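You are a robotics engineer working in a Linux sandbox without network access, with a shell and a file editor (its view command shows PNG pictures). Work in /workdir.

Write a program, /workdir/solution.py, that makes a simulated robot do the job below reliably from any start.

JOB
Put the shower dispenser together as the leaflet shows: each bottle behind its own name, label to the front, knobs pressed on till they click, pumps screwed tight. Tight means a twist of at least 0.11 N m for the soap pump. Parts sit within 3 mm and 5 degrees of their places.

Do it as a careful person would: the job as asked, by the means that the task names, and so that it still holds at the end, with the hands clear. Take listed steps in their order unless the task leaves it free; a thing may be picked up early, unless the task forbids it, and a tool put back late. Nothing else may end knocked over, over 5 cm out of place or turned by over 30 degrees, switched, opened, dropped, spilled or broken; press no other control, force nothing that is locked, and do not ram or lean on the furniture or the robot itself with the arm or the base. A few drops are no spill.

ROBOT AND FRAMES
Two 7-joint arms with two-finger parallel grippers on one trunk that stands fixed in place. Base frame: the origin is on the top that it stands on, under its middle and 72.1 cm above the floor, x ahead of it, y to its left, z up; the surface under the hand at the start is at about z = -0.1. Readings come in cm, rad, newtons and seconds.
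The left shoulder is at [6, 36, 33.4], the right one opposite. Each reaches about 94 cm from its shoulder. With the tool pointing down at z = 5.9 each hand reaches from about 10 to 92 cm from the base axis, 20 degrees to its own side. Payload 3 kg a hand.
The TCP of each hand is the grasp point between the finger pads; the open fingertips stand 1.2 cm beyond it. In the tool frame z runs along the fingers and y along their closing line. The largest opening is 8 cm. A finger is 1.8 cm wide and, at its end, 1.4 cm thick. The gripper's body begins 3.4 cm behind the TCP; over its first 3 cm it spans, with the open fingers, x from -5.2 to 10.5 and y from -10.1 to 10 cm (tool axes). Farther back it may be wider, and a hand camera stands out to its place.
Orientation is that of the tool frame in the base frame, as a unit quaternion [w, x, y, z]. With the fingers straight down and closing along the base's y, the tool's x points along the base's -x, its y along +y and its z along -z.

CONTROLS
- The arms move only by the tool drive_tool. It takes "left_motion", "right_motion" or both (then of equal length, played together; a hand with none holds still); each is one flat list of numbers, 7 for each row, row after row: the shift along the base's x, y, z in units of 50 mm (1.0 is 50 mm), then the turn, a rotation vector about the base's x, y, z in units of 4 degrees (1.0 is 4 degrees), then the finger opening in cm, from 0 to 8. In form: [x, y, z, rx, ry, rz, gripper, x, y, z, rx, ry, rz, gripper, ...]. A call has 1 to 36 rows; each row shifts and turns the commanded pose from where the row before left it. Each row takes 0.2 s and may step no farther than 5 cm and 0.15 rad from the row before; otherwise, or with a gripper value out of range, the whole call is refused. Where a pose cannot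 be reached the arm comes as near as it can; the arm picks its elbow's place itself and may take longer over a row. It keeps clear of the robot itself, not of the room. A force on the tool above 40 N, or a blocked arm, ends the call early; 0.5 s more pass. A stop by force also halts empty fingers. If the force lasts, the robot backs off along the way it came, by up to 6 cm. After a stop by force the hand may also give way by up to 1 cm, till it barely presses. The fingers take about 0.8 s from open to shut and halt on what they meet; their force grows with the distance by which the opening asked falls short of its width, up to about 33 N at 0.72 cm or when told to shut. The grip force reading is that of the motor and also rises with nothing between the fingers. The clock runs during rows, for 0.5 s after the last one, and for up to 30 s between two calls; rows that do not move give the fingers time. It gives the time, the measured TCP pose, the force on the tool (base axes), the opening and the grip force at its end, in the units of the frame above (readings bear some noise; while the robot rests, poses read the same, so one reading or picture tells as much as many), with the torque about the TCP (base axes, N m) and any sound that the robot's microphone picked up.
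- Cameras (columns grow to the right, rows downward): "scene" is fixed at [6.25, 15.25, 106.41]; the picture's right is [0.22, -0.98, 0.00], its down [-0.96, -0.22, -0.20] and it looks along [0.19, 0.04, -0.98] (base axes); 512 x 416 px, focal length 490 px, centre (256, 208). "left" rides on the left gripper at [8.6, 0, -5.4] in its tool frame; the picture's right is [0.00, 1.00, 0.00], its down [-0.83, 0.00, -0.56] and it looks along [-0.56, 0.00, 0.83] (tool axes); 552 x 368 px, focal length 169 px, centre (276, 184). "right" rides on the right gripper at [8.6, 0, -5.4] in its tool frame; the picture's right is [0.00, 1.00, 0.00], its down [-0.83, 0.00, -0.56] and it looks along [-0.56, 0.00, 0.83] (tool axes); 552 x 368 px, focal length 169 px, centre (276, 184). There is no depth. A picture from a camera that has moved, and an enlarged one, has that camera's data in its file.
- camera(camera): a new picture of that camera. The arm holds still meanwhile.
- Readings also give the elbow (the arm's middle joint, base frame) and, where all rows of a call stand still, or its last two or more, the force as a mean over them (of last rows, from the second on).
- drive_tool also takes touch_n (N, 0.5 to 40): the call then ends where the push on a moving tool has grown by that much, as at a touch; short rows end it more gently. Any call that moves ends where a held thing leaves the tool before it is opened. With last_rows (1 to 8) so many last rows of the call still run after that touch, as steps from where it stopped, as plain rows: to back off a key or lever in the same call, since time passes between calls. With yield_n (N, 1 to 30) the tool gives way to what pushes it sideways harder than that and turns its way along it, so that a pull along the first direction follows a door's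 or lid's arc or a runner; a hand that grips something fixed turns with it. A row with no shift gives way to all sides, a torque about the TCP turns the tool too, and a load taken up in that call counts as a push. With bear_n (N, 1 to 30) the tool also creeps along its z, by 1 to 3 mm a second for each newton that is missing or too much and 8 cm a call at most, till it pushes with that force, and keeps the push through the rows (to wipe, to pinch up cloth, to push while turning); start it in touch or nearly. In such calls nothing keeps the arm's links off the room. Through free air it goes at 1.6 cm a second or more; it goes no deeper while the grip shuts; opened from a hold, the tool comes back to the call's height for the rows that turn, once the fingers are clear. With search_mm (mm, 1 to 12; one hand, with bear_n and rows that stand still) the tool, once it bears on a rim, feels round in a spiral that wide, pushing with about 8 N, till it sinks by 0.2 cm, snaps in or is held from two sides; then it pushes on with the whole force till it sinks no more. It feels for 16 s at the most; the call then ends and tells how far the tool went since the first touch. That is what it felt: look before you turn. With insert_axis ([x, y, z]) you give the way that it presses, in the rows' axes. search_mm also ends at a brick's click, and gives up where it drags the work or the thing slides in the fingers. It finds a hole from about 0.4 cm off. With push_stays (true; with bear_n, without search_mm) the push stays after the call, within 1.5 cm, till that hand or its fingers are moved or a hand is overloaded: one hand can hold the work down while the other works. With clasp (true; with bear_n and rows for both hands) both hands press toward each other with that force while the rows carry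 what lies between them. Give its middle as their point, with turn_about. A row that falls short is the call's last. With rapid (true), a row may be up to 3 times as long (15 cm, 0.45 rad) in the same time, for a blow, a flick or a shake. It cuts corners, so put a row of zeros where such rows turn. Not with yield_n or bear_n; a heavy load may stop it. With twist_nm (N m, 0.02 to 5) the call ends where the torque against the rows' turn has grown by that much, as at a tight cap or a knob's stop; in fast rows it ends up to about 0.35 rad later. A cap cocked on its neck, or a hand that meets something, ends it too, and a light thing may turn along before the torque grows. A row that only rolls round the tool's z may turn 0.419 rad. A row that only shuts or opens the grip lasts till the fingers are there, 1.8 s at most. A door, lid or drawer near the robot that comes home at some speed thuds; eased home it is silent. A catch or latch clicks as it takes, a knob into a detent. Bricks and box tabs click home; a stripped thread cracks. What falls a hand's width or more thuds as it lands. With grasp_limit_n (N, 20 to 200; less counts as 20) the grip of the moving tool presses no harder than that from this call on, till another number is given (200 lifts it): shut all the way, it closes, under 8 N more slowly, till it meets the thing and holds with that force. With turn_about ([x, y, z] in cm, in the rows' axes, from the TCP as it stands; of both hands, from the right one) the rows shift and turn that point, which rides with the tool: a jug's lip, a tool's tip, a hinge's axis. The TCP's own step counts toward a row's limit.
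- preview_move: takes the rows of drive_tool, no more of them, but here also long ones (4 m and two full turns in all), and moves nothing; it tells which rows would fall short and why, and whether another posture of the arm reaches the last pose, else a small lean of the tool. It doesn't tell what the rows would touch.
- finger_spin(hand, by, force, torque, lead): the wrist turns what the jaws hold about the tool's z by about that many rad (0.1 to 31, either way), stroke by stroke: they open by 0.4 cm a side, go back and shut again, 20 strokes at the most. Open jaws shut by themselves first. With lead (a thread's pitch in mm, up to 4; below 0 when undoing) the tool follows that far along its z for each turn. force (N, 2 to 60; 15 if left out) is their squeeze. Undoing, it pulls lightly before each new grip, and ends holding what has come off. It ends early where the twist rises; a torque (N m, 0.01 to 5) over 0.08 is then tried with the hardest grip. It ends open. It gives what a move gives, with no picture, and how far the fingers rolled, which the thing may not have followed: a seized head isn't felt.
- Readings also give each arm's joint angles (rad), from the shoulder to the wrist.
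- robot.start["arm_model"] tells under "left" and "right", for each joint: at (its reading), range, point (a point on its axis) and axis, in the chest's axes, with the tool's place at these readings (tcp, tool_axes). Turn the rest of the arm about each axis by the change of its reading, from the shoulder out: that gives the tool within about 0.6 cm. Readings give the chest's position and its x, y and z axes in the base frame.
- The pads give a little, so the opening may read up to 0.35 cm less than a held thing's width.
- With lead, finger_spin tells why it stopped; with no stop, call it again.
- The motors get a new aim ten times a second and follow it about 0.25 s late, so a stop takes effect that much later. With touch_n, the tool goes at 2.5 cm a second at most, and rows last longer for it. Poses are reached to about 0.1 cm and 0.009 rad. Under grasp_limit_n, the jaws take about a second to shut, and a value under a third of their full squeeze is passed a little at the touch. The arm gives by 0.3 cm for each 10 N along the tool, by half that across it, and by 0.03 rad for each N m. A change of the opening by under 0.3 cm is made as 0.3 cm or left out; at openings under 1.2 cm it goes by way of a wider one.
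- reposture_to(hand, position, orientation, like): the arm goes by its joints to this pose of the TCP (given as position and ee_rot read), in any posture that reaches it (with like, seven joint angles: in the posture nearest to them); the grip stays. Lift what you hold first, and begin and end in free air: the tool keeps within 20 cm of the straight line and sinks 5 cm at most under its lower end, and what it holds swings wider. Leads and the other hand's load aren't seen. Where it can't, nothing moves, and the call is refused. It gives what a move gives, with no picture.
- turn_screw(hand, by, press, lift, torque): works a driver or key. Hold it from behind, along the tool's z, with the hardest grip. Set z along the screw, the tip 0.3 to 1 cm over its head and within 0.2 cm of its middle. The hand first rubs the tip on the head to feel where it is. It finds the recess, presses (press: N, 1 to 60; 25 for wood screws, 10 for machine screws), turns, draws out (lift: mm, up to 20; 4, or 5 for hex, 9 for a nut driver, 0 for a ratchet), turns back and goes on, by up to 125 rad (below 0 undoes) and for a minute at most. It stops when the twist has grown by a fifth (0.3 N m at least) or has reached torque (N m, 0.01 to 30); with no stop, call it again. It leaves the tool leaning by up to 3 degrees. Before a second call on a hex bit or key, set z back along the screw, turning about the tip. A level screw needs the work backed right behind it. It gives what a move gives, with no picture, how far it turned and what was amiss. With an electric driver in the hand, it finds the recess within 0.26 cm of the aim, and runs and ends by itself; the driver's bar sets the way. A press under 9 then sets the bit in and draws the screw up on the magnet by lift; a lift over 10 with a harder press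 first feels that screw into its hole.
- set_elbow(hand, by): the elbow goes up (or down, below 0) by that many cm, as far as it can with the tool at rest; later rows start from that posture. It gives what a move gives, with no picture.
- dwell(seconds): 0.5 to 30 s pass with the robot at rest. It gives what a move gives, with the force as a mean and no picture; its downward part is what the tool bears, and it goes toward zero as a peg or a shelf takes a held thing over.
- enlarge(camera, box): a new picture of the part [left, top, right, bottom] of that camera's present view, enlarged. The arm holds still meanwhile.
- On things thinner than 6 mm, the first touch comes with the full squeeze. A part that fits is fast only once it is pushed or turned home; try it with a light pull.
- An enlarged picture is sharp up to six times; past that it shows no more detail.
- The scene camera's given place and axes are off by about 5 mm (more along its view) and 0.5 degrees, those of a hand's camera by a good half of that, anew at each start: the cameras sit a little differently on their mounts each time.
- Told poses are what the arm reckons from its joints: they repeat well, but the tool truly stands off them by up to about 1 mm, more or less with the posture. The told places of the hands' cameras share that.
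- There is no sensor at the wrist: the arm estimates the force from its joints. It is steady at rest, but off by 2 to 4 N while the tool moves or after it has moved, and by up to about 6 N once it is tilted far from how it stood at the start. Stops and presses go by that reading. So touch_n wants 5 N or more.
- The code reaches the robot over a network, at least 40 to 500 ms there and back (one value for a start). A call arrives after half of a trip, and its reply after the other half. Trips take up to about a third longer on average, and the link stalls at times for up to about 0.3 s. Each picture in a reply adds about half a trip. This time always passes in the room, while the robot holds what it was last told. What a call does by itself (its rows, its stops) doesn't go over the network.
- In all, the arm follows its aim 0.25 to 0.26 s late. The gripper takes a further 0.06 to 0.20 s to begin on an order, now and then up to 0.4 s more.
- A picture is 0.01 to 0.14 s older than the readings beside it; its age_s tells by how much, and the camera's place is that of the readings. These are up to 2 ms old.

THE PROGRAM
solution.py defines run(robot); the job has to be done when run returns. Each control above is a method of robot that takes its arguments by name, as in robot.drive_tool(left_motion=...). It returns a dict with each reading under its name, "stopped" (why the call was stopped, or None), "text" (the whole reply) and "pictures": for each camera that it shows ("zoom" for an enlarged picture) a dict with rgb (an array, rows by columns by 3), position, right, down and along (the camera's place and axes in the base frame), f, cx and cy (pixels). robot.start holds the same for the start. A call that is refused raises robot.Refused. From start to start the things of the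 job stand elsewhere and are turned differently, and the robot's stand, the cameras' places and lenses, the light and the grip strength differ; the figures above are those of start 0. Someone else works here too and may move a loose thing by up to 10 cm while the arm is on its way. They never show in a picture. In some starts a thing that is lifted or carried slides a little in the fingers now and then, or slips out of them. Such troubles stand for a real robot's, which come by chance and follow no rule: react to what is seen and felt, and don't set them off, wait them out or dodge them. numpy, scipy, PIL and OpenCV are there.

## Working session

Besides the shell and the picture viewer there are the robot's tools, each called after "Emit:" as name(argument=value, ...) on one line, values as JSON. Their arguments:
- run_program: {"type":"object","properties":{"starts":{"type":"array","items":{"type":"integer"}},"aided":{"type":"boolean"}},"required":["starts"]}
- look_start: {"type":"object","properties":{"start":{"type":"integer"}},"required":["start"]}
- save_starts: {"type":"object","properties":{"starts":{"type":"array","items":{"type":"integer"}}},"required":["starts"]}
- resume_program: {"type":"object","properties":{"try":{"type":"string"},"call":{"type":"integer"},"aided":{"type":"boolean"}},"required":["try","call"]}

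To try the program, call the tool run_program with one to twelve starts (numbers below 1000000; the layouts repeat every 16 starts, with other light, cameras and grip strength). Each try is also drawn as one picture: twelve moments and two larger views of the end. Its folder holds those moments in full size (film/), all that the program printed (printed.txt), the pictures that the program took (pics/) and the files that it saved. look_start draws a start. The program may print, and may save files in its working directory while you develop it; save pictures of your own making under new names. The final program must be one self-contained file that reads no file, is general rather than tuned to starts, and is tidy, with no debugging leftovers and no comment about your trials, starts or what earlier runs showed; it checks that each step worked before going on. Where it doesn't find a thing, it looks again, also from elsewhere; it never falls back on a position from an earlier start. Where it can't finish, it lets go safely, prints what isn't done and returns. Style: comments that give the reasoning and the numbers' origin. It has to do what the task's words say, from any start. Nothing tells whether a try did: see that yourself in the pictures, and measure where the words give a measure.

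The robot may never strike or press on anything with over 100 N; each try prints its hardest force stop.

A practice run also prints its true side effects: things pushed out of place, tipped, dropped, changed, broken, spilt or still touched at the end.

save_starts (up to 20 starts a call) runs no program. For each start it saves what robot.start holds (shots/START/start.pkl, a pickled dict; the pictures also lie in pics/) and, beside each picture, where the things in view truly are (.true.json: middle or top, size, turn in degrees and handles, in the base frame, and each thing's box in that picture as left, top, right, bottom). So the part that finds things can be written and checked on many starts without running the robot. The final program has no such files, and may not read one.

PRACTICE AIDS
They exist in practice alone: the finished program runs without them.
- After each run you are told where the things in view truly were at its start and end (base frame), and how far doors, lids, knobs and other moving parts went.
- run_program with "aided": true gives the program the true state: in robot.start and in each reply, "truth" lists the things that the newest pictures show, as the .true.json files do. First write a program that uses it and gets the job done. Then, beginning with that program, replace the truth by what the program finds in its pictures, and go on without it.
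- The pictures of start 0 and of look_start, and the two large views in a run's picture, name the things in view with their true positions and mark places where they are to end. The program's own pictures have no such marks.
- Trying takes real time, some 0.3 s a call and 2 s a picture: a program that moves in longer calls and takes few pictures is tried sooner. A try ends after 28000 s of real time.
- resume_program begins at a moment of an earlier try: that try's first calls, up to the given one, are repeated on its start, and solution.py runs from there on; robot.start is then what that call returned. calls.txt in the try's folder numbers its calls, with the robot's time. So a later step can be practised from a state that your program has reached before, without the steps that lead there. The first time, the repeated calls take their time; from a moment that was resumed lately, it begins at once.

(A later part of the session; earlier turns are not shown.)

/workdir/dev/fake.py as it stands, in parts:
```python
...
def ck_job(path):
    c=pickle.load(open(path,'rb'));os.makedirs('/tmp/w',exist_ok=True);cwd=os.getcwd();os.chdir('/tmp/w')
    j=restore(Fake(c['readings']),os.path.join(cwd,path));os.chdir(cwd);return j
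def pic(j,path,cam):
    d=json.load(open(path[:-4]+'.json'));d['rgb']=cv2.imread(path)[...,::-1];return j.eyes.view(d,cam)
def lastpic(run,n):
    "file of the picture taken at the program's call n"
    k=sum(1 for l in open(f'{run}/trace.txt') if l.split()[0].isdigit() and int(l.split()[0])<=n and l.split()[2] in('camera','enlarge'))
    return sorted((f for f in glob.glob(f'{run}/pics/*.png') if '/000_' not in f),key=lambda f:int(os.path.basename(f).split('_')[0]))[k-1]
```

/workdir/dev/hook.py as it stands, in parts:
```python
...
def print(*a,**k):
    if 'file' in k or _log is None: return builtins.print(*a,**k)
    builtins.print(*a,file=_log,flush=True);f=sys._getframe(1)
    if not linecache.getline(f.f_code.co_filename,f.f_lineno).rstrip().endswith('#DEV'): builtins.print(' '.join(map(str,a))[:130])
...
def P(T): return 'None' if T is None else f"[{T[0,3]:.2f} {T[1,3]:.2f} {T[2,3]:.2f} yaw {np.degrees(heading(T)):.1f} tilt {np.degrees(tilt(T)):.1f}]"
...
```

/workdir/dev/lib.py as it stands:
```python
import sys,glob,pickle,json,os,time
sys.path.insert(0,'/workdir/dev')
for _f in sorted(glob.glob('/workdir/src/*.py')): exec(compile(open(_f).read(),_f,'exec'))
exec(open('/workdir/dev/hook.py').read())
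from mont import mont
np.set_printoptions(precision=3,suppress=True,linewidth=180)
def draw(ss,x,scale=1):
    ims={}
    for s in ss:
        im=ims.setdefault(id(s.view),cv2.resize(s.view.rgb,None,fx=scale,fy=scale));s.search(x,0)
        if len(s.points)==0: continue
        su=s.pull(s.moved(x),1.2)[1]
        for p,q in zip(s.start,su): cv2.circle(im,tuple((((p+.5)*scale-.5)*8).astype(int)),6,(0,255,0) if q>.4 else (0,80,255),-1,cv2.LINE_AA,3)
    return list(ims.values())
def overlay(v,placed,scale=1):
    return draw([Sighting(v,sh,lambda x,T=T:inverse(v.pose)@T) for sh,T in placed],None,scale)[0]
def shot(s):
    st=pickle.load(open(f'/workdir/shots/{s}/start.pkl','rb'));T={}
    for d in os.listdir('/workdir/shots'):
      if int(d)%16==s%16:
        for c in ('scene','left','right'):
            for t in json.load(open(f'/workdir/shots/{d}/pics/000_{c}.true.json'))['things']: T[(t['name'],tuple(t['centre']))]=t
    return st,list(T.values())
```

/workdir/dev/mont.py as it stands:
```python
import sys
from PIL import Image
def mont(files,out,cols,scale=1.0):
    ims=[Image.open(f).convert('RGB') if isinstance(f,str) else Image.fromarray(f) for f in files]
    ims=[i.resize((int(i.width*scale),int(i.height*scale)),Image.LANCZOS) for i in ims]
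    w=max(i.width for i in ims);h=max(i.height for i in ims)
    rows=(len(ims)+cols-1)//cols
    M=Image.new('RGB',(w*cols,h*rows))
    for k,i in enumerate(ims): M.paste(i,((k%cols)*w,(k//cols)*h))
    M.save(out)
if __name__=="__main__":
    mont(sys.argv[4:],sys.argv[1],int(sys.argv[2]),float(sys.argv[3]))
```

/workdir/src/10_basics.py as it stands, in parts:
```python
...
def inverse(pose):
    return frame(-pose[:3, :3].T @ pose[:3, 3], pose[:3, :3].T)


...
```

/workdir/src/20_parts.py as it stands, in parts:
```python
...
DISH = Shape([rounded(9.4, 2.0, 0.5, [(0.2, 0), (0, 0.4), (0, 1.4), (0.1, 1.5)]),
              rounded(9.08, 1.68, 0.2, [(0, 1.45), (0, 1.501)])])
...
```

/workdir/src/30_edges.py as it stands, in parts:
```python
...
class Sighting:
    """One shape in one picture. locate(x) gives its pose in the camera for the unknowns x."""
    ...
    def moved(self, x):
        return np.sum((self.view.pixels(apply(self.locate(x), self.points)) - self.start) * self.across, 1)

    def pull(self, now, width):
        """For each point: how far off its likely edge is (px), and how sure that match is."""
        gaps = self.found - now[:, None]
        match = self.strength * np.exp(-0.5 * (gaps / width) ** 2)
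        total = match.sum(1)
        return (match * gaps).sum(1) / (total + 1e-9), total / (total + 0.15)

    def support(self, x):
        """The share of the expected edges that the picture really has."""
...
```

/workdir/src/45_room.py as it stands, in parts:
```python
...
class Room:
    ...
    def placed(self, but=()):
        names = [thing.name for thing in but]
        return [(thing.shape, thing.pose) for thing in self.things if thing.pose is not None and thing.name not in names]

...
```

View /tmp/m.png

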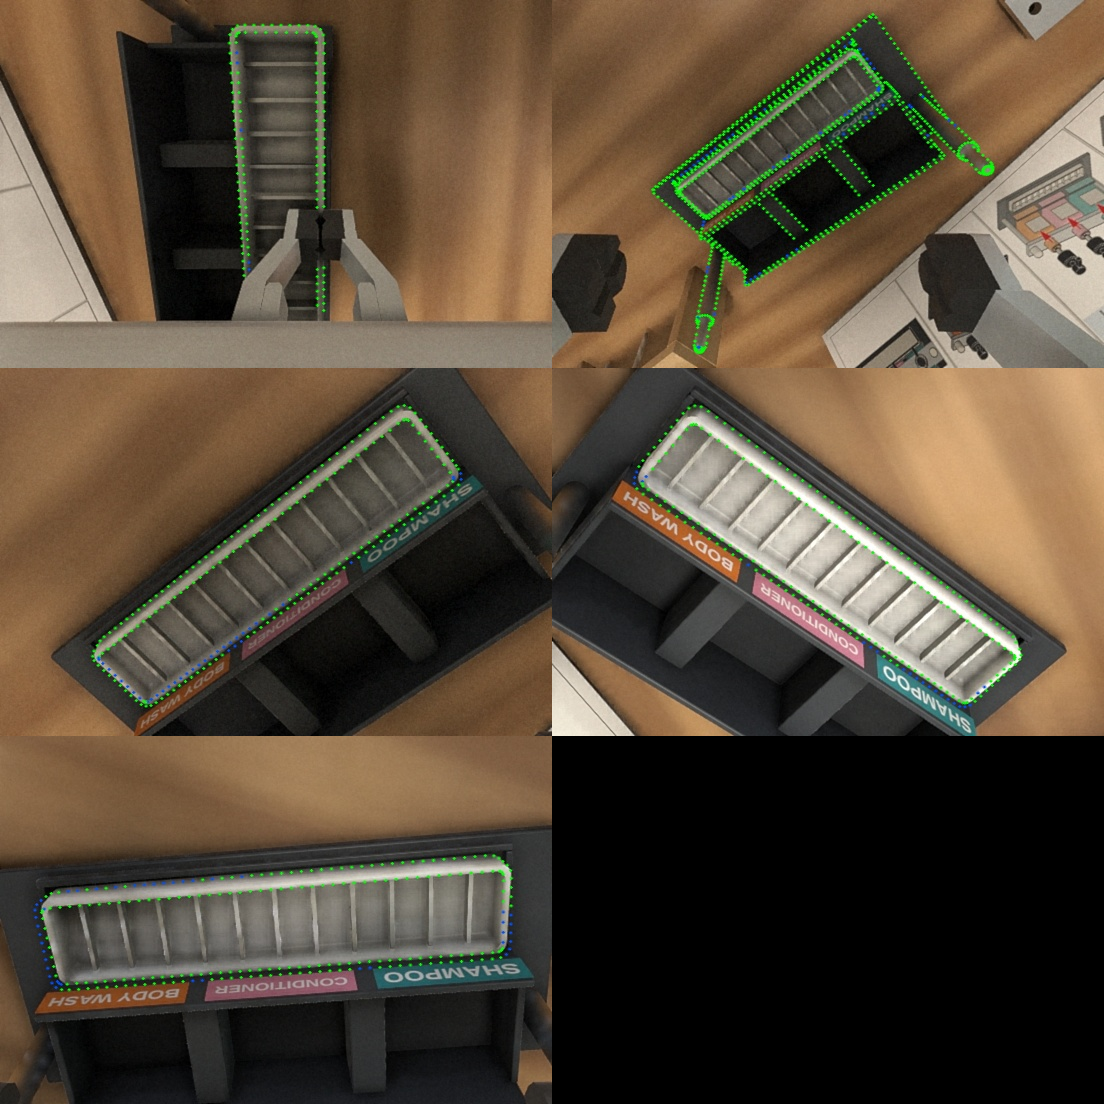

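```bash
cd /workdir && grep -h "seat drip" runs/027_start*/log.txt | head -12; grep -n -B14 -A3 "seat drip" runs/028_start19/log.txt | head -60; grep TRUTH runs/028_start19/trace.txt | tail -8 | cut -c1-250; cat dev/fake.py; cat dev/hook.py
```

```text
   seat drip dish [-0.03 -0.24 0.77 yaw -1.4 tilt 5.4] 0.67
   seat drip dish [-0.26 0.26 0.80 yaw -1.6 tilt 5.5] 0.72
   seat drip dish [0.05 -0.14 0.37 yaw 0.0 tilt 1.1] 0.76
   seat drip dish [0.15 -0.17 0.52 yaw 1.6 tilt 5.2] 0.61
   seat drip dish [-0.12 -0.19 0.74 yaw 1.0 tilt 4.6] 0.65
   seat drip dish [-0.08 0.13 0.74 yaw 0.7 tilt 2.6] 0.69
29-second pump [43.71 -44.36 8.79 yaw -89.7 tilt 0.0] True
30-third pump [44.06 -58.31 8.79 yaw -91.2 tilt 0.0] True
31-checkpoint 0 call 40
32-take drip dish right 3.97 [0.00 -1.85 1.80 yaw -0.0 tilt 154.2] [-0.35  0.26 -0.23  2.87  0.51  0.49 -0.1 ]
33-   legs 2 drift [ 0.02  0.   -0.02 -0.    0.01  0.01 -0.  ]
34-find drip dish 0.66 [23.64 -50.35 -0.59 yaw 123.5 tilt 0.0]
35-   width 0.23
36-   grip [ 0.   -0.05 -0.04] [ 0.52 -0.08  0.41] 0.82
37-   legs 2 drift [-0.04 -0.    0.03  0.   -0.01 -0.01  0.01] [ 0.49  0.12 -0.02  2.8  -0.73  0.6  -0.36]
38-   caddy [-0.06 0.18 0.01 yaw -0.0 tilt 0.0] 0.82 [-0.06 0.18 0.01 yaw -0.0 tilt 0.0] 0.82
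39-   grip [-0.   -0.   -0.04] [ 0.16 -0.01  0.08] 0.76
40-   lowered [0.05 -0.01 -0.03 yaw 0.2 tilt 0.2] [-2.  -1.6  1.5] False
41-   lowered [-0.03 -0.01 0.15 yaw -0.3 tilt 0.2] [-2.9 -1.4  1.1] True
42-   caddy [-0.01 -0.07 0.01 yaw -0.1 tilt 0.0] 0.75 [-0.01 -0.07 0.01 yaw -0.1 tilt 0.0] 0.75
43:   seat drip dish [-0.13 -0.15 0.73 yaw 1.2 tilt 4.4] 0.68
44-drip dish: the drip dish does not look properly seated
45-TROUBLE at call 80
46-checkpoint t80 call 80
47-   caddy [-0.01 -0.03 -0.00 yaw 0.0 tilt 0.0] 0.74 [-0.01 -0.03 -0.00 yaw 0.0 tilt 0.0] 0.74
48:   seat drip dish [-0.14 -0.14 0.72 yaw 1.1 tilt 4.3] 0.68
49-drip dish: the drip dish does not look properly seated
50-TROUBLE at call 85
51-checkpoint t85 call 85
   TRUTH lock knob [34.2, -55.7, 0.3] -62.0 0
   TRUTH soap pump [42.8, -44.4, 6.5] -89.0 0
   TRUTH soap pump [42.9, -51.4, 6.5] -89.0 0
   TRUTH soap pump [43.1, -58.4, 6.5] -89.0 0
   TRUTH leaflet [63.2, -15.7, 12.5] -80.0 0
   TRUTH drip dish [23.5, -50.3, 17.2] -56.0 0
   TRUTH drip dish [36.2, -25.2, 17.1] 86.0 1
   TRUTH drip dish [36.2, -25.2, 4.9] 86.0 0
from lib import *
class Fake:
    class Refused(Exception): pass
    def __init__(s,st): s.start=st
def true_pose(t):
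    T=shift(t['centre'][0],t['centre'][1],t['foot_top_z'][0])@spin(z=rad(t['yaw']))
    return T@shift(0,1,TUBE) if 'pump' in t['name'] else T
def fake_job(s):
    st,T=shot(s);j=Job(Fake(st))
    first=[j.eyes.view(p,c) for c,p in st['pictures'].items()]
    j.room.table,j.room.width=find_table(first)
    by=lambda n:[true_pose(t) for t in T if n in t['name']]
    for n,ts in (('caddy',[j.kit.caddy]),('leaflet',[j.kit.leaflet]),('dish',[j.kit.dish]),('shampoo',j.kit.bottles[:1]),('condi',j.kit.bottles[1:2]),('body',j.kit.bottles[2:]),('bar',[j.kit.bar]),('knob',j.kit.knobs),('pump',j.kit.pumps)):
        for t,p in zip(ts,by(n)): t.pose=p
    j.room.level=j.kit.caddy.pose[2,3];j.room.unseen=0
    j.kit.rack.pose=shift(*np.mean([p.pose[:2,3] for p in j.kit.pumps],0),j.room.level)@spin(z=heading(j.kit.pumps[0].pose))
    return j
def load(r,cal=None):
    v=View(r,r['camera'],r['cal'] if cal is None else cal.get(r['camera'],np.zeros(6)),r['opening']);v.colours=Colours(v.rgb);v.robot=np.unpackbits(r['robot'])[:v.rgb[...,0].size].reshape(v.rgb.shape[:2])>0;return v
def ck_job(path):
    c=pickle.load(open(path,'rb'));os.makedirs('/tmp/w',exist_ok=True);cwd=os.getcwd();os.chdir('/tmp/w')
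    j=restore(Fake(c['readings']),os.path.join(cwd,path));os.chdir(cwd);return j
def pic(j,path,cam):
    d=json.load(open(path[:-4]+'.json'));d['rgb']=cv2.imread(path)[...,::-1];return j.eyes.view(d,cam)
def lastpic(run,n):
    "file of the picture taken at the program's call n"
    k=sum(1 for l in open(f'{run}/trace.txt') if l.split()[0].isdigit() and int(l.split()[0])<=n and l.split()[2] in('camera','enlarge'))
    return sorted((f for f in glob.glob(f'{run}/pics/*.png') if '/000_' not in f),key=lambda f:int(os.path.basename(f).split('_')[0]))[k-1]
# ---- development hooks (never in the final file)
import pickle, time, sys
np.set_printoptions(precision=2,suppress=True,linewidth=200)
import builtins,linecache
_log=open('log.txt','w') if __name__ not in('lib','__main__') else None
def print(*a,**k):
    if 'file' in k or _log is None: return builtins.print(*a,**k)
    builtins.print(*a,file=_log,flush=True);f=sys._getframe(1)
    if not linecache.getline(f.f_code.co_filename,f.f_lineno).rstrip().endswith('#DEV'): builtins.print(' '.join(map(str,a))[:130])
def dump(name,obj): pickle.dump(obj,open(name,'wb'))
def raw(v): return dict(rgb=v.rgb,f=v.f,cx=v.centre[0]+.5,cy=v.centre[1]+.5,position=v.told[:3,3],right=v.told[:3,0],down=v.told[:3,1],along=v.told[:3,2],camera=v.camera,opening=v.opening,robot=np.packbits(v.robot),cal=v.mount_error.copy())
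def P(T): return 'None' if T is None else f"[{T[0,3]:.2f} {T[1,3]:.2f} {T[2,3]:.2f} yaw {np.degrees(heading(T)):.1f} tilt {np.degrees(tilt(T)):.1f}]"
class Proxy:
    """counts calls; keeps the first start on resume"""
    def __init__(s,robot,start=None,n=0):
        s._r=robot; s.start=start or robot.start; s.Refused=robot.Refused; s.n=n; s.seen={}; s.last={}; s.log=open('trace.txt','w')
    def __getattr__(s,k):
        def f(**a):
            s.n+=1
            try: r=getattr(s._r,k)(**a)
            except s.Refused as e:
                print(s.n,k,'REFUSED',e,{x:np.round(v,2).tolist() if isinstance(v,list) else v for x,v in a.items() if 'motion' not in x},file=s.log,flush=True); raise
            h=a.get('hand') or ('left' if 'left_motion' in a else 'right')
            b={x:(np.round(np.reshape(v,(-1,7)).sum(0)[:6]*[5,5,5,4,4,4],2).tolist(),len(v)//7,v[-1]) if 'motion' in x else np.round(v,2).tolist() if isinstance(v,list) else v for x,v in a.items() if x not in('like','orientation')}
            rest=' | '.join(l for l in r['text'].split('\n') if not l.startswith(('left_','right_','chest','t:','truth','stops so far','head pan','left joints allow','right joints allow')))[:400] if k not in('camera','enlarge') else ''
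            print(s.n,r.get('t'),k,b,'->',r.get(h+'_position'),'F',r.get(h+'_ft_force'),'M',r.get(h+'_ft_torque'),'w',r.get(h+'_gripper_width'),r.get(h+'_grasp_force'),rest,file=s.log,flush=True)
            for t in r.get('truth') or []:
                old=s.seen.setdefault(t['name'],[]);c=np.array(t['centre'])
                if not any(np.linalg.norm(c-o[0])<.35 and abs(t.get('tilt',0)-o[1])<4 for o in old):
                    old.append((c,t.get('tilt',0)))
                    if not any(s.last.get(x+'_grasp_force',0)>8 and np.linalg.norm(c-s.last[x+'_position'])<9 for x in HANDS) or 'heard' in r['text']: print('   TRUTH',t['name'],t['centre'],t['yaw'],t.get('tilt'),file=s.log,flush=True)
            s.last.update(r)
            return r
        return f
def checkpoint(j,name):
    ts=j.room.things
    dump(f'ck_{name}.pkl',dict(n=j.robot.n,start={k:v for k,v in j.robot.start.items() if k!='truth'},cal=j.eyes.mount_error,asked=j.body.asked,trail=j.body.trail,readings={k:v for k,v in j.body.readings.items() if k not in('pictures','truth')},
        things=[{k:([ts.index(b) for b in v] if k=='bearers' else v) for k,v in vars(t).items() if k in('pose','seats','fitted','bearers','seat','done','clicked','doubts','width','turned','clues','last_seen')} for t in ts],
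        room={k:v for k,v in vars(j.room).items() if k!='things'},load={h:l and (ts.index(l[0]),l[1]) for h,l in j.body.load.items()}))
    print('checkpoint',name,'call',j.robot.n) #DEV
def restore(robot,path):
    c=pickle.load(open(path,'rb'));j=Job(Proxy(robot,c['start'],c['n']));ts=j.room.things
    for t,d in zip(ts,c['things']):
        for k,v in d.items():
            if k=='facing': t.clues=np.array([1.,0,0,0])*v; t.done=d.get('seat') is not None
            else: setattr(t,k,[ts[i] for i in v] if k=='bearers' else v)
    vars(j.room).update(c['room']);j.body.asked=c['asked'];j.body.trail=c.get('trail',j.body.trail);j.body.readings.update(c['readings']);j.body.readings.update(robot.start)
    for h in HANDS:
        j.eyes.mount_error[h][:]=c['cal'][h];l=c['load'][h];j.body.load[h]=l and (ts[l[0]],l[1])
    return j
_n=[0]
def show(v,placed,tag,room=None):
    im=v.rgb.copy()
    for sh,T in placed:
        s=Sighting(v,sh,lambda x:inverse(v.pose)@T,[p for p in room.placed() if p[1] is not T] if room else ());s.search(None,0)
        if len(s.points)==0: continue
        for p,q in zip(s.start,s.pull(s.moved(None),max(1,.025*s.px_per_cm))[1]): cv2.circle(im,tuple((p*8).astype(int)),7,(0,255,0) if q>.4 else (0,80,255),-1,cv2.LINE_AA,3)
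    _n[0]+=1;cv2.imwrite(f'v{_n[0]:03d}_{tag}.jpg',im[...,::-1])
```

```bash
cd /workdir && cat dev/lib.py && cat > dev/t10.py <<'EOF'
from fake import *
run='runs/028_start19'
j=ck_job(run+'/ck_t80.pkl')
v=pic(j,lastpic(run,80),'right')
d=j.kit.dish
print(P(d.pose),P(d.seat))
im=cv2.resize(v.rgb,None,fx=2.5,fy=2.5,interpolation=cv2.INTER_CUBIC)
s=Sighting(v,DISH,lambda x:inverse(v.pose)@d.pose,j.room.placed([d]));print(s.support(None))
for p,q in zip(s.start,s.pull(s.moved(None),1)[1]): cv2.circle(im,tuple((((p+.5)*2.5-.5)*8).astype(int)),12,(0,255,0) if q>.4 else (0,80,255),-1,cv2.LINE_AA,3)
cv2.imwrite('/tmp/m.png',im[...,::-1])
EOF
python dev/t10.py; grep -n "^80 \|^79 " runs/028_start19/trace.txt | cut -c1-200
```

```text
import sys,glob,pickle,json,os,time
sys.path.insert(0,'/workdir/dev')
for _f in sorted(glob.glob('/workdir/src/*.py')): exec(compile(open(_f).read(),_f,'exec'))
exec(open('/workdir/dev/hook.py').read())
from mont import mont
np.set_printoptions(precision=3,suppress=True,linewidth=180)
def draw(ss,x,scale=1):
    ims={}
    for s in ss:
        im=ims.setdefault(id(s.view),cv2.resize(s.view.rgb,None,fx=scale,fy=scale));s.search(x,0)
        if len(s.points)==0: continue
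        su=s.pull(s.moved(x),1.2)[1]
        for p,q in zip(s.start,su): cv2.circle(im,tuple((((p+.5)*scale-.5)*8).astype(int)),6,(0,255,0) if q>.4 else (0,80,255),-1,cv2.LINE_AA,3)
    return list(ims.values())
def overlay(v,placed,scale=1):
    return draw([Sighting(v,sh,lambda x,T=T:inverse(v.pose)@T) for sh,T in placed],None,scale)[0]
def shot(s):
    st=pickle.load(open(f'/workdir/shots/{s}/start.pkl','rb'));T={}
    for d in os.listdir('/workdir/shots'):
      if int(d)%16==s%16:
        for c in ('scene','left','right'):
            for t in json.load(open(f'/workdir/shots/{d}/pics/000_{c}.true.json'))['things']: T[(t['name'],tuple(t['centre']))]=t
    return st,list(T.values())
[36.38 -25.04 0.21 yaw -93.8 tilt 0.0] [0.00 -2.85 0.80 yaw 0.0 tilt 0.0]
0.6386441597091891
94:79 None enlarge {'camera': 'right', 'box': [178, 130, 421, 292]} -> None F None M None w None None 
95:80 None enlarge {'camera': 'right', 'box': [210, 142, 347, 234]} -> None F None M None w None None 
```

View /tmp/m.png

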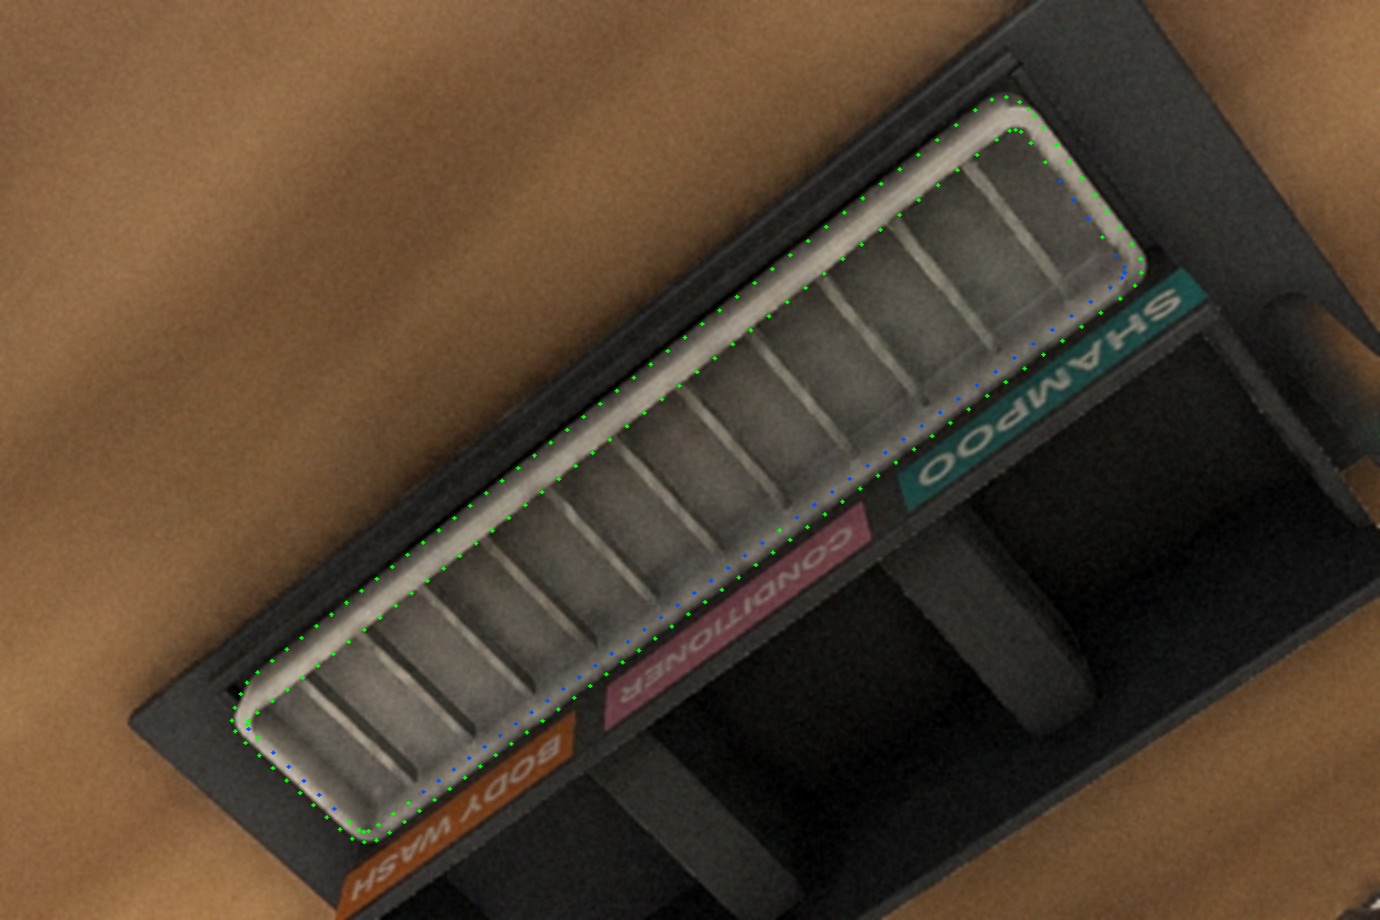

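```bash
cd /workdir && cat src/60_body.py
```

```text
# ---------------------------------------------------------------------------
# Moving
# ---------------------------------------------------------------------------

class Trouble(Exception):
    """A step did not work out. The job then looks again and repeats it."""


class NoWay(Trouble):
    """A move cannot be made; nothing has been touched."""


def other_than(hand):
    return HANDS[hand == "left"]


def between(one, other, share):
    twist = turn_vector(other[:3, :3] @ one[:3, :3].T)
    return frame(one[:3, 3] + share * (other[:3, 3] - one[:3, 3]), turn(share * twist) @ one[:3, :3])


def load_balls(shape, grip):
    """Balls over a held part's surface, in the tool frame."""
    points = np.unique(np.round(shape.points / 1.5), axis=0, return_index=True)[1]
    return np.c_[apply(grip, shape.points[points]), np.full(len(points), 0.3)]


class Body:
    """The robot, with its latest readings. It knows the room and keeps the arms clear of it."""

    WALL_GAP = 2.5          # the walls are known to about 1.5 cm
    TRAVEL_GAP = 2.5        # between a travelling hand, or its load, and other things
    ARM_GAP = 9.0           # between the two arms: reposture_to wants about 8 cm ...
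    NEAR_GAP = 4.5          # ... and drive_tool about 4

    def __init__(self, robot, room):
        self.robot, self.room = robot, room
        self.readings = dict(robot.start)
        self.arms = {hand: Arm(robot.start, hand) for hand in HANDS}
        self.asked = {hand: 8.0 for hand in HANDS}      # the opening that each hand was last told
        self.load = {hand: None for hand in HANDS}      # (thing, its pose in the tool frame)
        self.trail = {hand: [] for hand in HANDS}       # tool poses that lead back to travelling height
        self.fixed = [(STAND, np.eye(4)), (BOOM, BOOM_POSE)] \
            + [(FOOT, shift(*arm.shoulder[:2])) for arm in self.arms.values()]
        self.fixed_blocks = Blocks(self.fixed)
        self.feet = {hand: Blocks([foot]) for hand, foot in zip(HANDS, self.fixed[2:])}
        self.random = np.random.default_rng(0)
        self.still = True
        self.heard = ""

    def call(self, control, **arguments):
        try:
            reply = getattr(self.robot, control)(**arguments)
        except self.robot.Refused as refusal:
            raise NoWay(f"{control} was refused: {refusal}") from None
        self.readings.update(reply)
        self.still = control == "dwell"
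        self.heard += "".join(line for line in reply["text"].splitlines() if line.startswith("heard"))
        for hand, load in self.load.items():
            if load:
                part, grip = load
                part.pose = self.tool(hand) @ grip
                if self.opening(hand) < 0.4 * part.width:
                    self.load[hand] = None
                    part.lose()
                    raise Trouble(f"the {part.name} slipped out of the fingers")
        return reply

    def settle(self):
        """The arm creeps on by about half a millimetre after a move."""
        if not self.still:
            self.call("dwell", seconds=0.5)

    def joints(self, hand):
        return np.array(self.readings[f"{hand}_joint angles"], float)

    def opening(self, hand):
        return self.readings[f"{hand}_gripper_width"]

    def force(self, hand):
        return np.array(self.readings[f"{hand}_ft_force"], float)

    def tool(self, hand):
        axes = Rotation.from_quat(np.roll(self.readings[f"{hand}_ee_rot"], -1)).as_matrix()
        return frame(self.readings[f"{hand}_position"], axes)

    def balls(self, hand, joints=None):
        """Arm and hand together, for each posture."""
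        joints = self.joints(hand) if joints is None else joints
        arm = self.arms[hand]
        parts = arm.balls(joints), carried(arm.tool_pose(joints), HAND_HULL)
        return np.hstack([part[0] for part in parts]), np.hstack([part[1] for part in parts])

    # -- clearance ----------------------------------------------------------

    def tool_gap(self, poses, balls, blocks, floor=0.0):
        """Gap between balls that ride on the tool and the table or the things on it."""
        centres, radii = carried(poses, balls)
        above = (centres[..., 2] - radii).min(1) - self.room.level - floor
        return np.minimum(np.minimum(above, blocks.gap(centres, radii)), self.fixed_blocks.gap(centres, radii))

    def travel_slack(self, poses, balls, blocks):
        return self.tool_gap(poses, balls, blocks, self.room.cruise) - self.TRAVEL_GAP

    def arm_slack(self, hand, joints, blocks, travelling):
        """How much more room than needed the arm has from walls, things and the robot's own parts."""
        arm = self.arms[hand]
        centres, radii = self.balls(hand, joints)
        links = np.r_[arm.ball_links, np.full(len(HAND_HULL), 7)]

        def of(first, last):
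            chosen = (links >= first) & (links <= last)
            return centres[:, chosen], radii[chosen]

        outer = of(2, 6)
        body = carried(arm.tool_pose(joints), HAND_BALLS)
        foot = self.feet[other_than(hand)]
        shoulder = self.arms[other_than(hand)].shoulder[None, None], np.array([10.0])
        return np.min([self.room.wall_gap(*of(2, 7)) - self.WALL_GAP,
                       (outer[0][..., 2] - outer[1]).min(1) - travelling * self.room.cruise - 2,
                       blocks.gap(*of(2, 5)) - 1.5, blocks.gap(*of(6, 6)) - 0.3,
                       self.fixed_blocks.gap(*outer) - 1.5, self.fixed_blocks.gap(*body) - 1.2,
                       foot.gap(*outer, 13.0) - (self.ARM_GAP if travelling else self.NEAR_GAP),
                       ball_gap(of(2, 7), shoulder) - travelling * self.ARM_GAP,
                       foot.gap(*body, 8.0) - travelling * self.NEAR_GAP,
                       ball_gap(of(0, 1), of(5, 6)) - 1, ball_gap(of(0, 3), body) - 1.5], 0)

    def travel_balls(self, hand):
        balls = [HAND_BALLS, finger_balls(self.opening(hand))]
        if self.load[hand]:
            balls.append(load_balls(self.load[hand][0].shape, self.load[hand][1]))
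        return np.vstack(balls)

    def surroundings(self, *but):
        return self.room.blocks([*but, *(load[0] for load in self.load.values() if load)])

    # -- choosing postures ----------------------------------------------------

    def strain(self, hand, joints, slack):
        return self.arms[hand].awkwardness(joints) + 0.25 * np.maximum(3 - slack, 0) ** 2

    def follow(self, hand, lines, blocks, travelling=True):
        """The best postures along each line of tool poses: (costs, joints). No way costs infinity."""
        arm, lines = self.arms[hand], np.array(lines)
        costs, chosen = np.full(len(lines), np.inf), np.zeros(lines.shape[:2] + (7,))
        if not len(lines):
            return costs, chosen
        seeds = [np.vstack([self.joints(hand), arm.seeds(line[0], 0 if travelling else 10, self.random)])
                 for line in lines]
        owner = np.repeat(np.arange(len(lines)), len(seeds[0]))
        path, cost = np.vstack(seeds)[:, None], np.zeros(len(owner))
        for k in range(lines.shape[1]):
            joints, good = arm.solve(lines[owner, k], path[:, -1])
            if k:
                good &= np.abs(joints - path[:, -1])[:, :6].max(1) < 0.7
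            if not good.any():
                return costs, chosen
            slack = np.full(len(good), -1.0)
            slack[good] = self.arm_slack(hand, joints[good], blocks, travelling)
            cost = np.maximum(cost, self.strain(hand, joints, slack))
            good = slack > 0
            path, cost, owner = np.hstack([path, joints[:, None]])[good], cost[good], owner[good]
            if not good.any():
                return costs, chosen
        cost += 0.1 * np.abs(path[:, -1] - self.joints(hand)).max(1)
        for k in np.argsort(-cost):
            costs[owner[k]], chosen[owner[k]] = cost[k], path[k, 1:]
        return costs, chosen

    def dips(self, hand, goals, height, opening, blocks):
        """Like follow, for going straight up by height from each tool pose among the things."""
        costs, chosen = np.full(len(goals), np.inf), np.zeros((len(goals), 2, 7))
        ups = np.linspace(0, height, 2 + int(height / 2))
        poses = np.array([shift(z=up) @ goal for goal in goals for up in ups])
        body, fingers = (self.tool_gap(poses, balls, blocks).reshape(len(goals), -1).min(1)
                         for balls in (HAND_BALLS, finger_balls(opening)))
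        free = (body > 0.5) & (fingers > 0)
        costs[free], chosen[free] = self.follow(hand, poses.reshape(len(goals), -1, 4, 4)[free][:, [0, -1]], blocks, False)
        return costs + np.maximum(1.8 - body, 0), chosen

    def way_out(self, hand, joints, balls, blocks, load, load_blocks):
        """Postures, joined by straight tool moves, from one among the things to one fit for travel; or None."""
        arm, ways, count = self.arms[hand], [(0.0, [joints])], 150
        both = np.vstack([balls, load])

        def gaps(poses):
            return np.minimum(self.tool_gap(poses, balls, blocks), self.tool_gap(poses, load, load_blocks))

        least = min(0.8, gaps(arm.tool_pose(joints))[0] - 0.1)
        # Straight up if that is roomy; else random legs, each round going on from the best ends so far.
        for tries in (1, count, count, count):
            parents = self.random.integers(len(ways), size=tries)
            now, cost = np.array([ways[k][1][-1] for k in parents]), np.array([ways[k][0] for k in parents])
            starts = arm.tool_pose(now)
            wild = self.random.uniform(0, 1, (tries, 1)) * (np.arange(tries)[:, None] > 0)
            moves, twists = wild * self.random.normal(0, 8, (tries, 3)), wild * self.random.normal(0, 0.3, (tries, 3))
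            centres, radii = carried(starts, both)
            short = self.room.level + self.room.cruise + self.TRAVEL_GAP - (centres[..., 2] - radii).min(1)
            moves[:, 2] = (np.maximum(short, 0) + 2.5) * np.where(np.arange(tries) % 3 == 2, 1 - wild[:, 0], 1 + wild[:, 0] / 4)
            cost += 0.03 * np.linalg.norm(moves, axis=1) + 0.5 * np.linalg.norm(twists, axis=1)
            alive = np.arange(tries)
            for share in np.linspace(0.1, 1, 10):
                poses = starts[alive]
                poses[:, :3, :3] = Rotation.from_rotvec(share * twists[alive]).as_matrix() @ poses[:, :3, :3]
                poses[:, :3, 3] += share * moves[alive]
                moved, good = arm.solve(poses, now[alive], rounds=12)
                slack, gap = self.arm_slack(hand, moved, blocks, False), gaps(poses)
                good &= (np.abs(moved - now[alive]).max(1) < 0.3) & (slack > 0) & (gap > least)
                now[alive] = moved
                cost[alive] += 0.1 * (self.strain(hand, moved, slack) + 2 * np.maximum(2 - gap, 0))
                alive = alive[good]
                if not len(alive):
                    break
            else:
                slack = np.minimum(self.arm_slack(hand, now[alive], blocks, True),
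                                   self.travel_slack(arm.tool_pose(now[alive]), both, blocks))
                if slack.max() > 0:
                    k = min(alive[slack > 0], key=lambda k: cost[k] + 0.5 * arm.awkwardness(now[k]))
                    return ways[parents[k]][1] + [now[k]]
                best = alive[np.argsort(cost[alive] - 0.3 * slack)[:8]]
                ways = ways[:1] + [(cost[k], ways[parents[k]][1] + [now[k]]) for k in best]
        return None

    def free_steps(self, hand, poses, blocks, balls):
        """How many of these tool poses, which lead on from the present one, the arm can pass through."""
        arm, joints = self.arms[hand], [self.joints(hand)]
        for pose in poses:
            reached, good = arm.solve(pose, joints[-1:])
            if not good[0]:
                break
            joints.append(reached[0])
        joints = np.array(joints)
        slacks = np.array([self.arm_slack(hand, joints, blocks, False),
                           self.tool_gap(arm.tool_pose(joints), balls, blocks) - 0.8,
                           ball_gap(self.balls(hand, joints), self.balls(other_than(hand))) - self.NEAR_GAP])
        return int(np.cumprod(np.all(slacks >= np.minimum(slacks[:, :1] - 0.1, 0), 0)).sum()) - 1

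    def is_free(self, hand, goal):
        """Whether the tool, with its load, can go straight from here to a pose close by."""
        poses = [between(self.tool(hand), goal, k / 6) for k in range(1, 7)]
        return self.free_steps(hand, poses, self.surroundings(), self.travel_balls(hand)) == len(poses)

    def can_glide(self, hand, poses):
        """Ask the robot itself whether it can go through these poses, since its own limits are what counts."""
        rows = []
        for here, there in zip([self.tool(hand), *poses], poses):
            leg = np.r_[(there[:3, 3] - here[:3, 3]) / 5, np.degrees(turn_vector(there[:3, :3] @ here[:3, :3].T)) / 4]
            rows += [*(leg / 4).tolist(), self.asked[hand]] * 4
        text = self.robot.preview_move(**{f"{hand}_motion": rows})["text"]
        if "fall short" in text: print('   preview', text[:260]) #DEV
        return "fall short" not in text

    def route(self, hand, goal, past_other=True):
        """Postures from here to the goal, such that even joint moves between them are clear; else None."""
        arm, start = self.arms[hand], self.joints(hand)
        blocks, balls = self.surroundings(), self.travel_balls(hand)
        other = self.balls(other_than(hand))
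        ends = arm.tool_pose([start, goal])
        # A load is kept as upright as the arm allows: an open bottle should not lean, and others may shift.
        upright, lean = self.load[hand][1][:3, 2] if self.load[hand] else None, 20

        def slacks(joints):
            poses = arm.tool_pose(joints)
            rows = [self.arm_slack(hand, joints, blocks, True), self.travel_slack(poses, balls, blocks)]
            if past_other:
                rows += [ball_gap(self.balls(hand, joints), other) - self.ARM_GAP,
                         ball_gap(carried(poses, balls[len(HAND_BALLS):]), other) - self.NEAR_GAP]
            if upright is not None:
                rows.append((lean - np.degrees(np.arccos(np.clip(poses[:, 2, :3] @ upright, -1, 1)))) / 10)
            return np.array(rows)

        least = np.minimum(slacks(np.array([start, goal])).min(1, keepdims=True) - 0.4, 0)

        def clear(one, other):
            steps = np.linspace(one, other, 3 + int(np.abs(other - one).max() / 0.04))
            tips = arm.tool_pose(steps)[:, :3, 3]
            # reposture_to itself allows the tool 20 cm off the straight line and 5 cm under its ends.
            straight = np.linalg.norm(tips - np.linspace(tips[0], tips[-1], len(tips)), axis=1).max() < 15
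            return straight and tips[:, 2].min() > min(tips[[0, -1], 2]) - 3 and np.all(slacks(steps) >= least)

        if clear(start, goal):
            return [goal]
        nodes, known = np.array([start, goal]), {(0, 1): False}
        for spread, lean in ((4, 20), (12, 20), (20, 40), (30, 60), (30, 90)):
            shares = np.r_[0, 0, 1, 1, self.random.uniform(0, 1, 40)]
            poses = [shift(*self.random.normal(0, spread, 2) * (0 < share < 1), self.random.uniform(2, 10 + spread))
                     @ between(*ends, share) for share in shares]
            seeds = start + shares[:, None] * (goal - start)
            for pose, seeded in zip(poses, arm.tool_pose(seeds)):
                # Turn about the vertical the way the joints do, which need not be the short way.
                gap = seeded[:2, :3] @ pose[:2, :3].T
                pose[:3, :3] = turn(UP * np.arctan2(gap[1, 0] - gap[0, 1], np.trace(gap))) @ pose[:3, :3]
            seeds = np.clip(seeds + self.random.normal(0, spread / 50, seeds.shape), arm.low + 0.1, arm.high - 0.1)
            # Out of a tight corner it helps to move some joints before the others.
            mixed = np.where(self.random.uniform(size=(spread - 4, 7)) < 0.5, start, goal)
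            swung = [np.r_[one[0], other[1:]] for one, other in ((start, goal), (goal, start)) if spread == 12]
            joints = np.vstack([arm.solve(np.array(poses), seeds, spare=0.1)[0], seeds[:spread - 4], mixed, *swung])
            nodes = np.vstack([nodes, joints[np.all(slacks(joints) > 0.3, 0)]])
            lengths = 1 + np.linalg.norm(nodes[:, None] - nodes, axis=2) + 0.2 * arm.awkwardness(nodes)
            for _ in range(150):
                for (i, j), good in known.items():
                    if not good:
                        lengths[i, j] = lengths[j, i] = np.inf
                before = dijkstra(lengths, indices=1, return_predecessors=True)[1]
                if before[0] < 0:
                    break
                order = [0]
                while order[-1] != 1:
                    order.append(before[order[-1]])
                legs = [tuple(sorted(leg)) for leg in zip(order, order[1:])]
                for leg in legs:
                    if leg not in known:
                        known[leg] = clear(*nodes[list(leg)])
                if all(known[leg] for leg in legs):
                    return list(nodes[order[1:]])
        return None

    # -- moves ----------------------------------------------------------------

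    def swing(self, hand, route):
        for joints in route:
            pose = self.arms[hand].tool_pose(joints)[0]
            reply = self.call("reposture_to", hand=hand, position=pose[:3, 3].tolist(), like=joints.tolist(),
                              orientation=np.roll(Rotation.from_matrix(pose[:3, :3]).as_quat(), 1).tolist())
            if np.abs(self.joints(hand) - joints).max() > 0.3: print('   POSTURE', joints, self.joints(hand)) #DEV
            if reply["stopped"]:
                raise Trouble(reply["stopped"])

    def make_way(self, hand, passing, working):
        """Take the other arm away if it is near postures that this one will travel through or work in."""
        idle = other_than(hand)
        centres, radii = self.balls(hand, np.array([*passing, *working]))
        margins = np.array([self.ARM_GAP] * len(passing) + [self.NEAR_GAP] * len(working))
        swept = centres.reshape(1, -1, 3), (margins[:, None] + radii).ravel()
        now = ball_gap(self.balls(idle), swept)[0]
        if now > 2:
            return
        foot = shift(*self.arms[idle].shoulder[:2])
        spots = [[foot @ spin(z=bearing) @ shift(out, 0, high) @ pointing_down(0)]
                 for bearing in rad(np.arange(-100, 101, 20)) for out in (32, 42, 52) for high in (34, 48)]
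        costs, joints = self.follow(idle, spots, self.surroundings())
        gaps = np.array([ball_gap(self.balls(idle, posture), swept)[0] for posture in joints[:, 0]])
        costs = np.where(gaps > now + 0.5, costs - 0.3 * np.minimum(gaps, 16) - 2 * np.minimum(gaps, 2), np.inf)
        for k in np.argsort(costs)[:6]:
            route = np.isfinite(costs[k]) and self.route(idle, joints[k, 0])
            if route:
                self.swing(idle, route)
                return

    def travel(self, hand, goal, then=()):
        """Go through free air to a posture. then: postures that will follow, which need room too."""
        for either in HANDS:
            self.rise(either)
        route = self.route(hand, goal, past_other=False)
        if route:
            legs = zip([self.joints(hand)] + route, route)
            self.make_way(hand, [joints for leg in legs for joints in np.linspace(*leg, 10)], then)
            route = self.route(hand, goal)
        if not route:
            raise NoWay(f"no clear way for the {hand} arm")
        self.swing(hand, route)

    def descend(self, hand, poses):
        """Go in among the things, slowly enough to stop at a touch, and remember the way back."""
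        for pose in poses:
            self.trail[hand].append(self.tool(hand))
            self.glide(hand, pose, touch_n=12.0)
        self.trail[hand].append(self.tool(hand))

    def rise(self, hand):
        """Go back the way the hand came, then straight up until hand and load are fit for travel."""
        trail = self.trail[hand]
        if trail and trail[-1][2, 3] > self.tool(hand)[2, 3] + 0.2:
            # No part weighs near 12 N, so a load that pulls back that hard is caught on something.
            guard = {"touch_n": 12.0} if self.load[hand] else {}
            if self.step(hand, UP * (trail[-1][2, 3] - self.tool(hand)[2, 3]), speed=5.0, **guard)["stopped"] and guard:
                raise Trouble(f"the {self.release(hand).name} is stuck")
        while trail:
            pose = trail.pop()
            if apart(pose, self.tool(hand)) > 0.5 or angle_between(pose, self.tool(hand)) > 0.05:
                self.step_to(hand, pose)
        arm, here, joints = self.arms[hand], self.tool(hand), [self.joints(hand)]
        poses = np.array([shift(z=up) @ here for up in range(25)])
        slack = self.travel_slack(poses, self.travel_balls(hand), self.surroundings())
        if slack[0] >= -0.5:
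            return
        top = 0
        for up in range(1, int(np.argmax(slack >= min(0, slack.max() - 0.1))) + 1):
            joints, good = arm.solve(poses[up], joints, spare=0.01)
            if not good[0]:
                break
            top = up
        if top:
            self.step_to(hand, poses[top])

    def step(self, hand, move=(0, 0, 0), twist=(0, 0, 0), speed=12.0, rate=0.6, wait=0, **options):
        """Shift (cm) and turn (rad) the tool evenly, at speed cm/s or rate rad/s; then wait some rows."""
        count = int(np.ceil(max(np.linalg.norm(move) / speed, np.linalg.norm(twist) / rate, 0.1) / 0.2))
        count = min(count, 36 - wait)
        row = [*np.divide(move, 5 * count), *np.degrees(twist) / (4 * count), self.asked[hand]]
        rows = row * count + [0, 0, 0, 0, 0, 0, self.asked[hand]] * wait
        return self.call("drive_tool", **{f"{hand}_motion": [float(v) for v in rows]}, **options)

    def step_to(self, hand, goal, **options):
        here = self.tool(hand)
        return self.step(hand, goal[:3, 3] - here[:3, 3], turn_vector(goal[:3, :3] @ here[:3, :3].T), **options)

    def glide(self, hand, goal, **options):
        """A straight move that should meet nothing."""
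        reply = self.step_to(hand, goal, **options)
        if reply["stopped"]:
            raise Trouble(reply["stopped"])
        if apart(self.tool(hand), goal) > 1.0:
            raise Trouble(f"the {hand} hand fell short of its goal")

    def glide_exactly(self, hand, goal, within=0.04):
        """One move ends up to a millimetre off; small further ones take up the rest."""
        for _ in range(3):
            self.glide(hand, goal, speed=4.0, wait=2)
            if apart(self.tool(hand), goal) < within and angle_between(self.tool(hand), goal) < within / 8:
                break

    def set_opening(self, hand, width, **options):
        self.asked[hand] = float(np.clip(width, 0, 8))
        return self.step(hand, **options)

    def release(self, hand, spare=1.0):
        """Let go of the load, and return it."""
        part, self.load[hand] = self.load[hand][0], None
        self.set_opening(hand, part.width + spare, wait=3)
        return part
```

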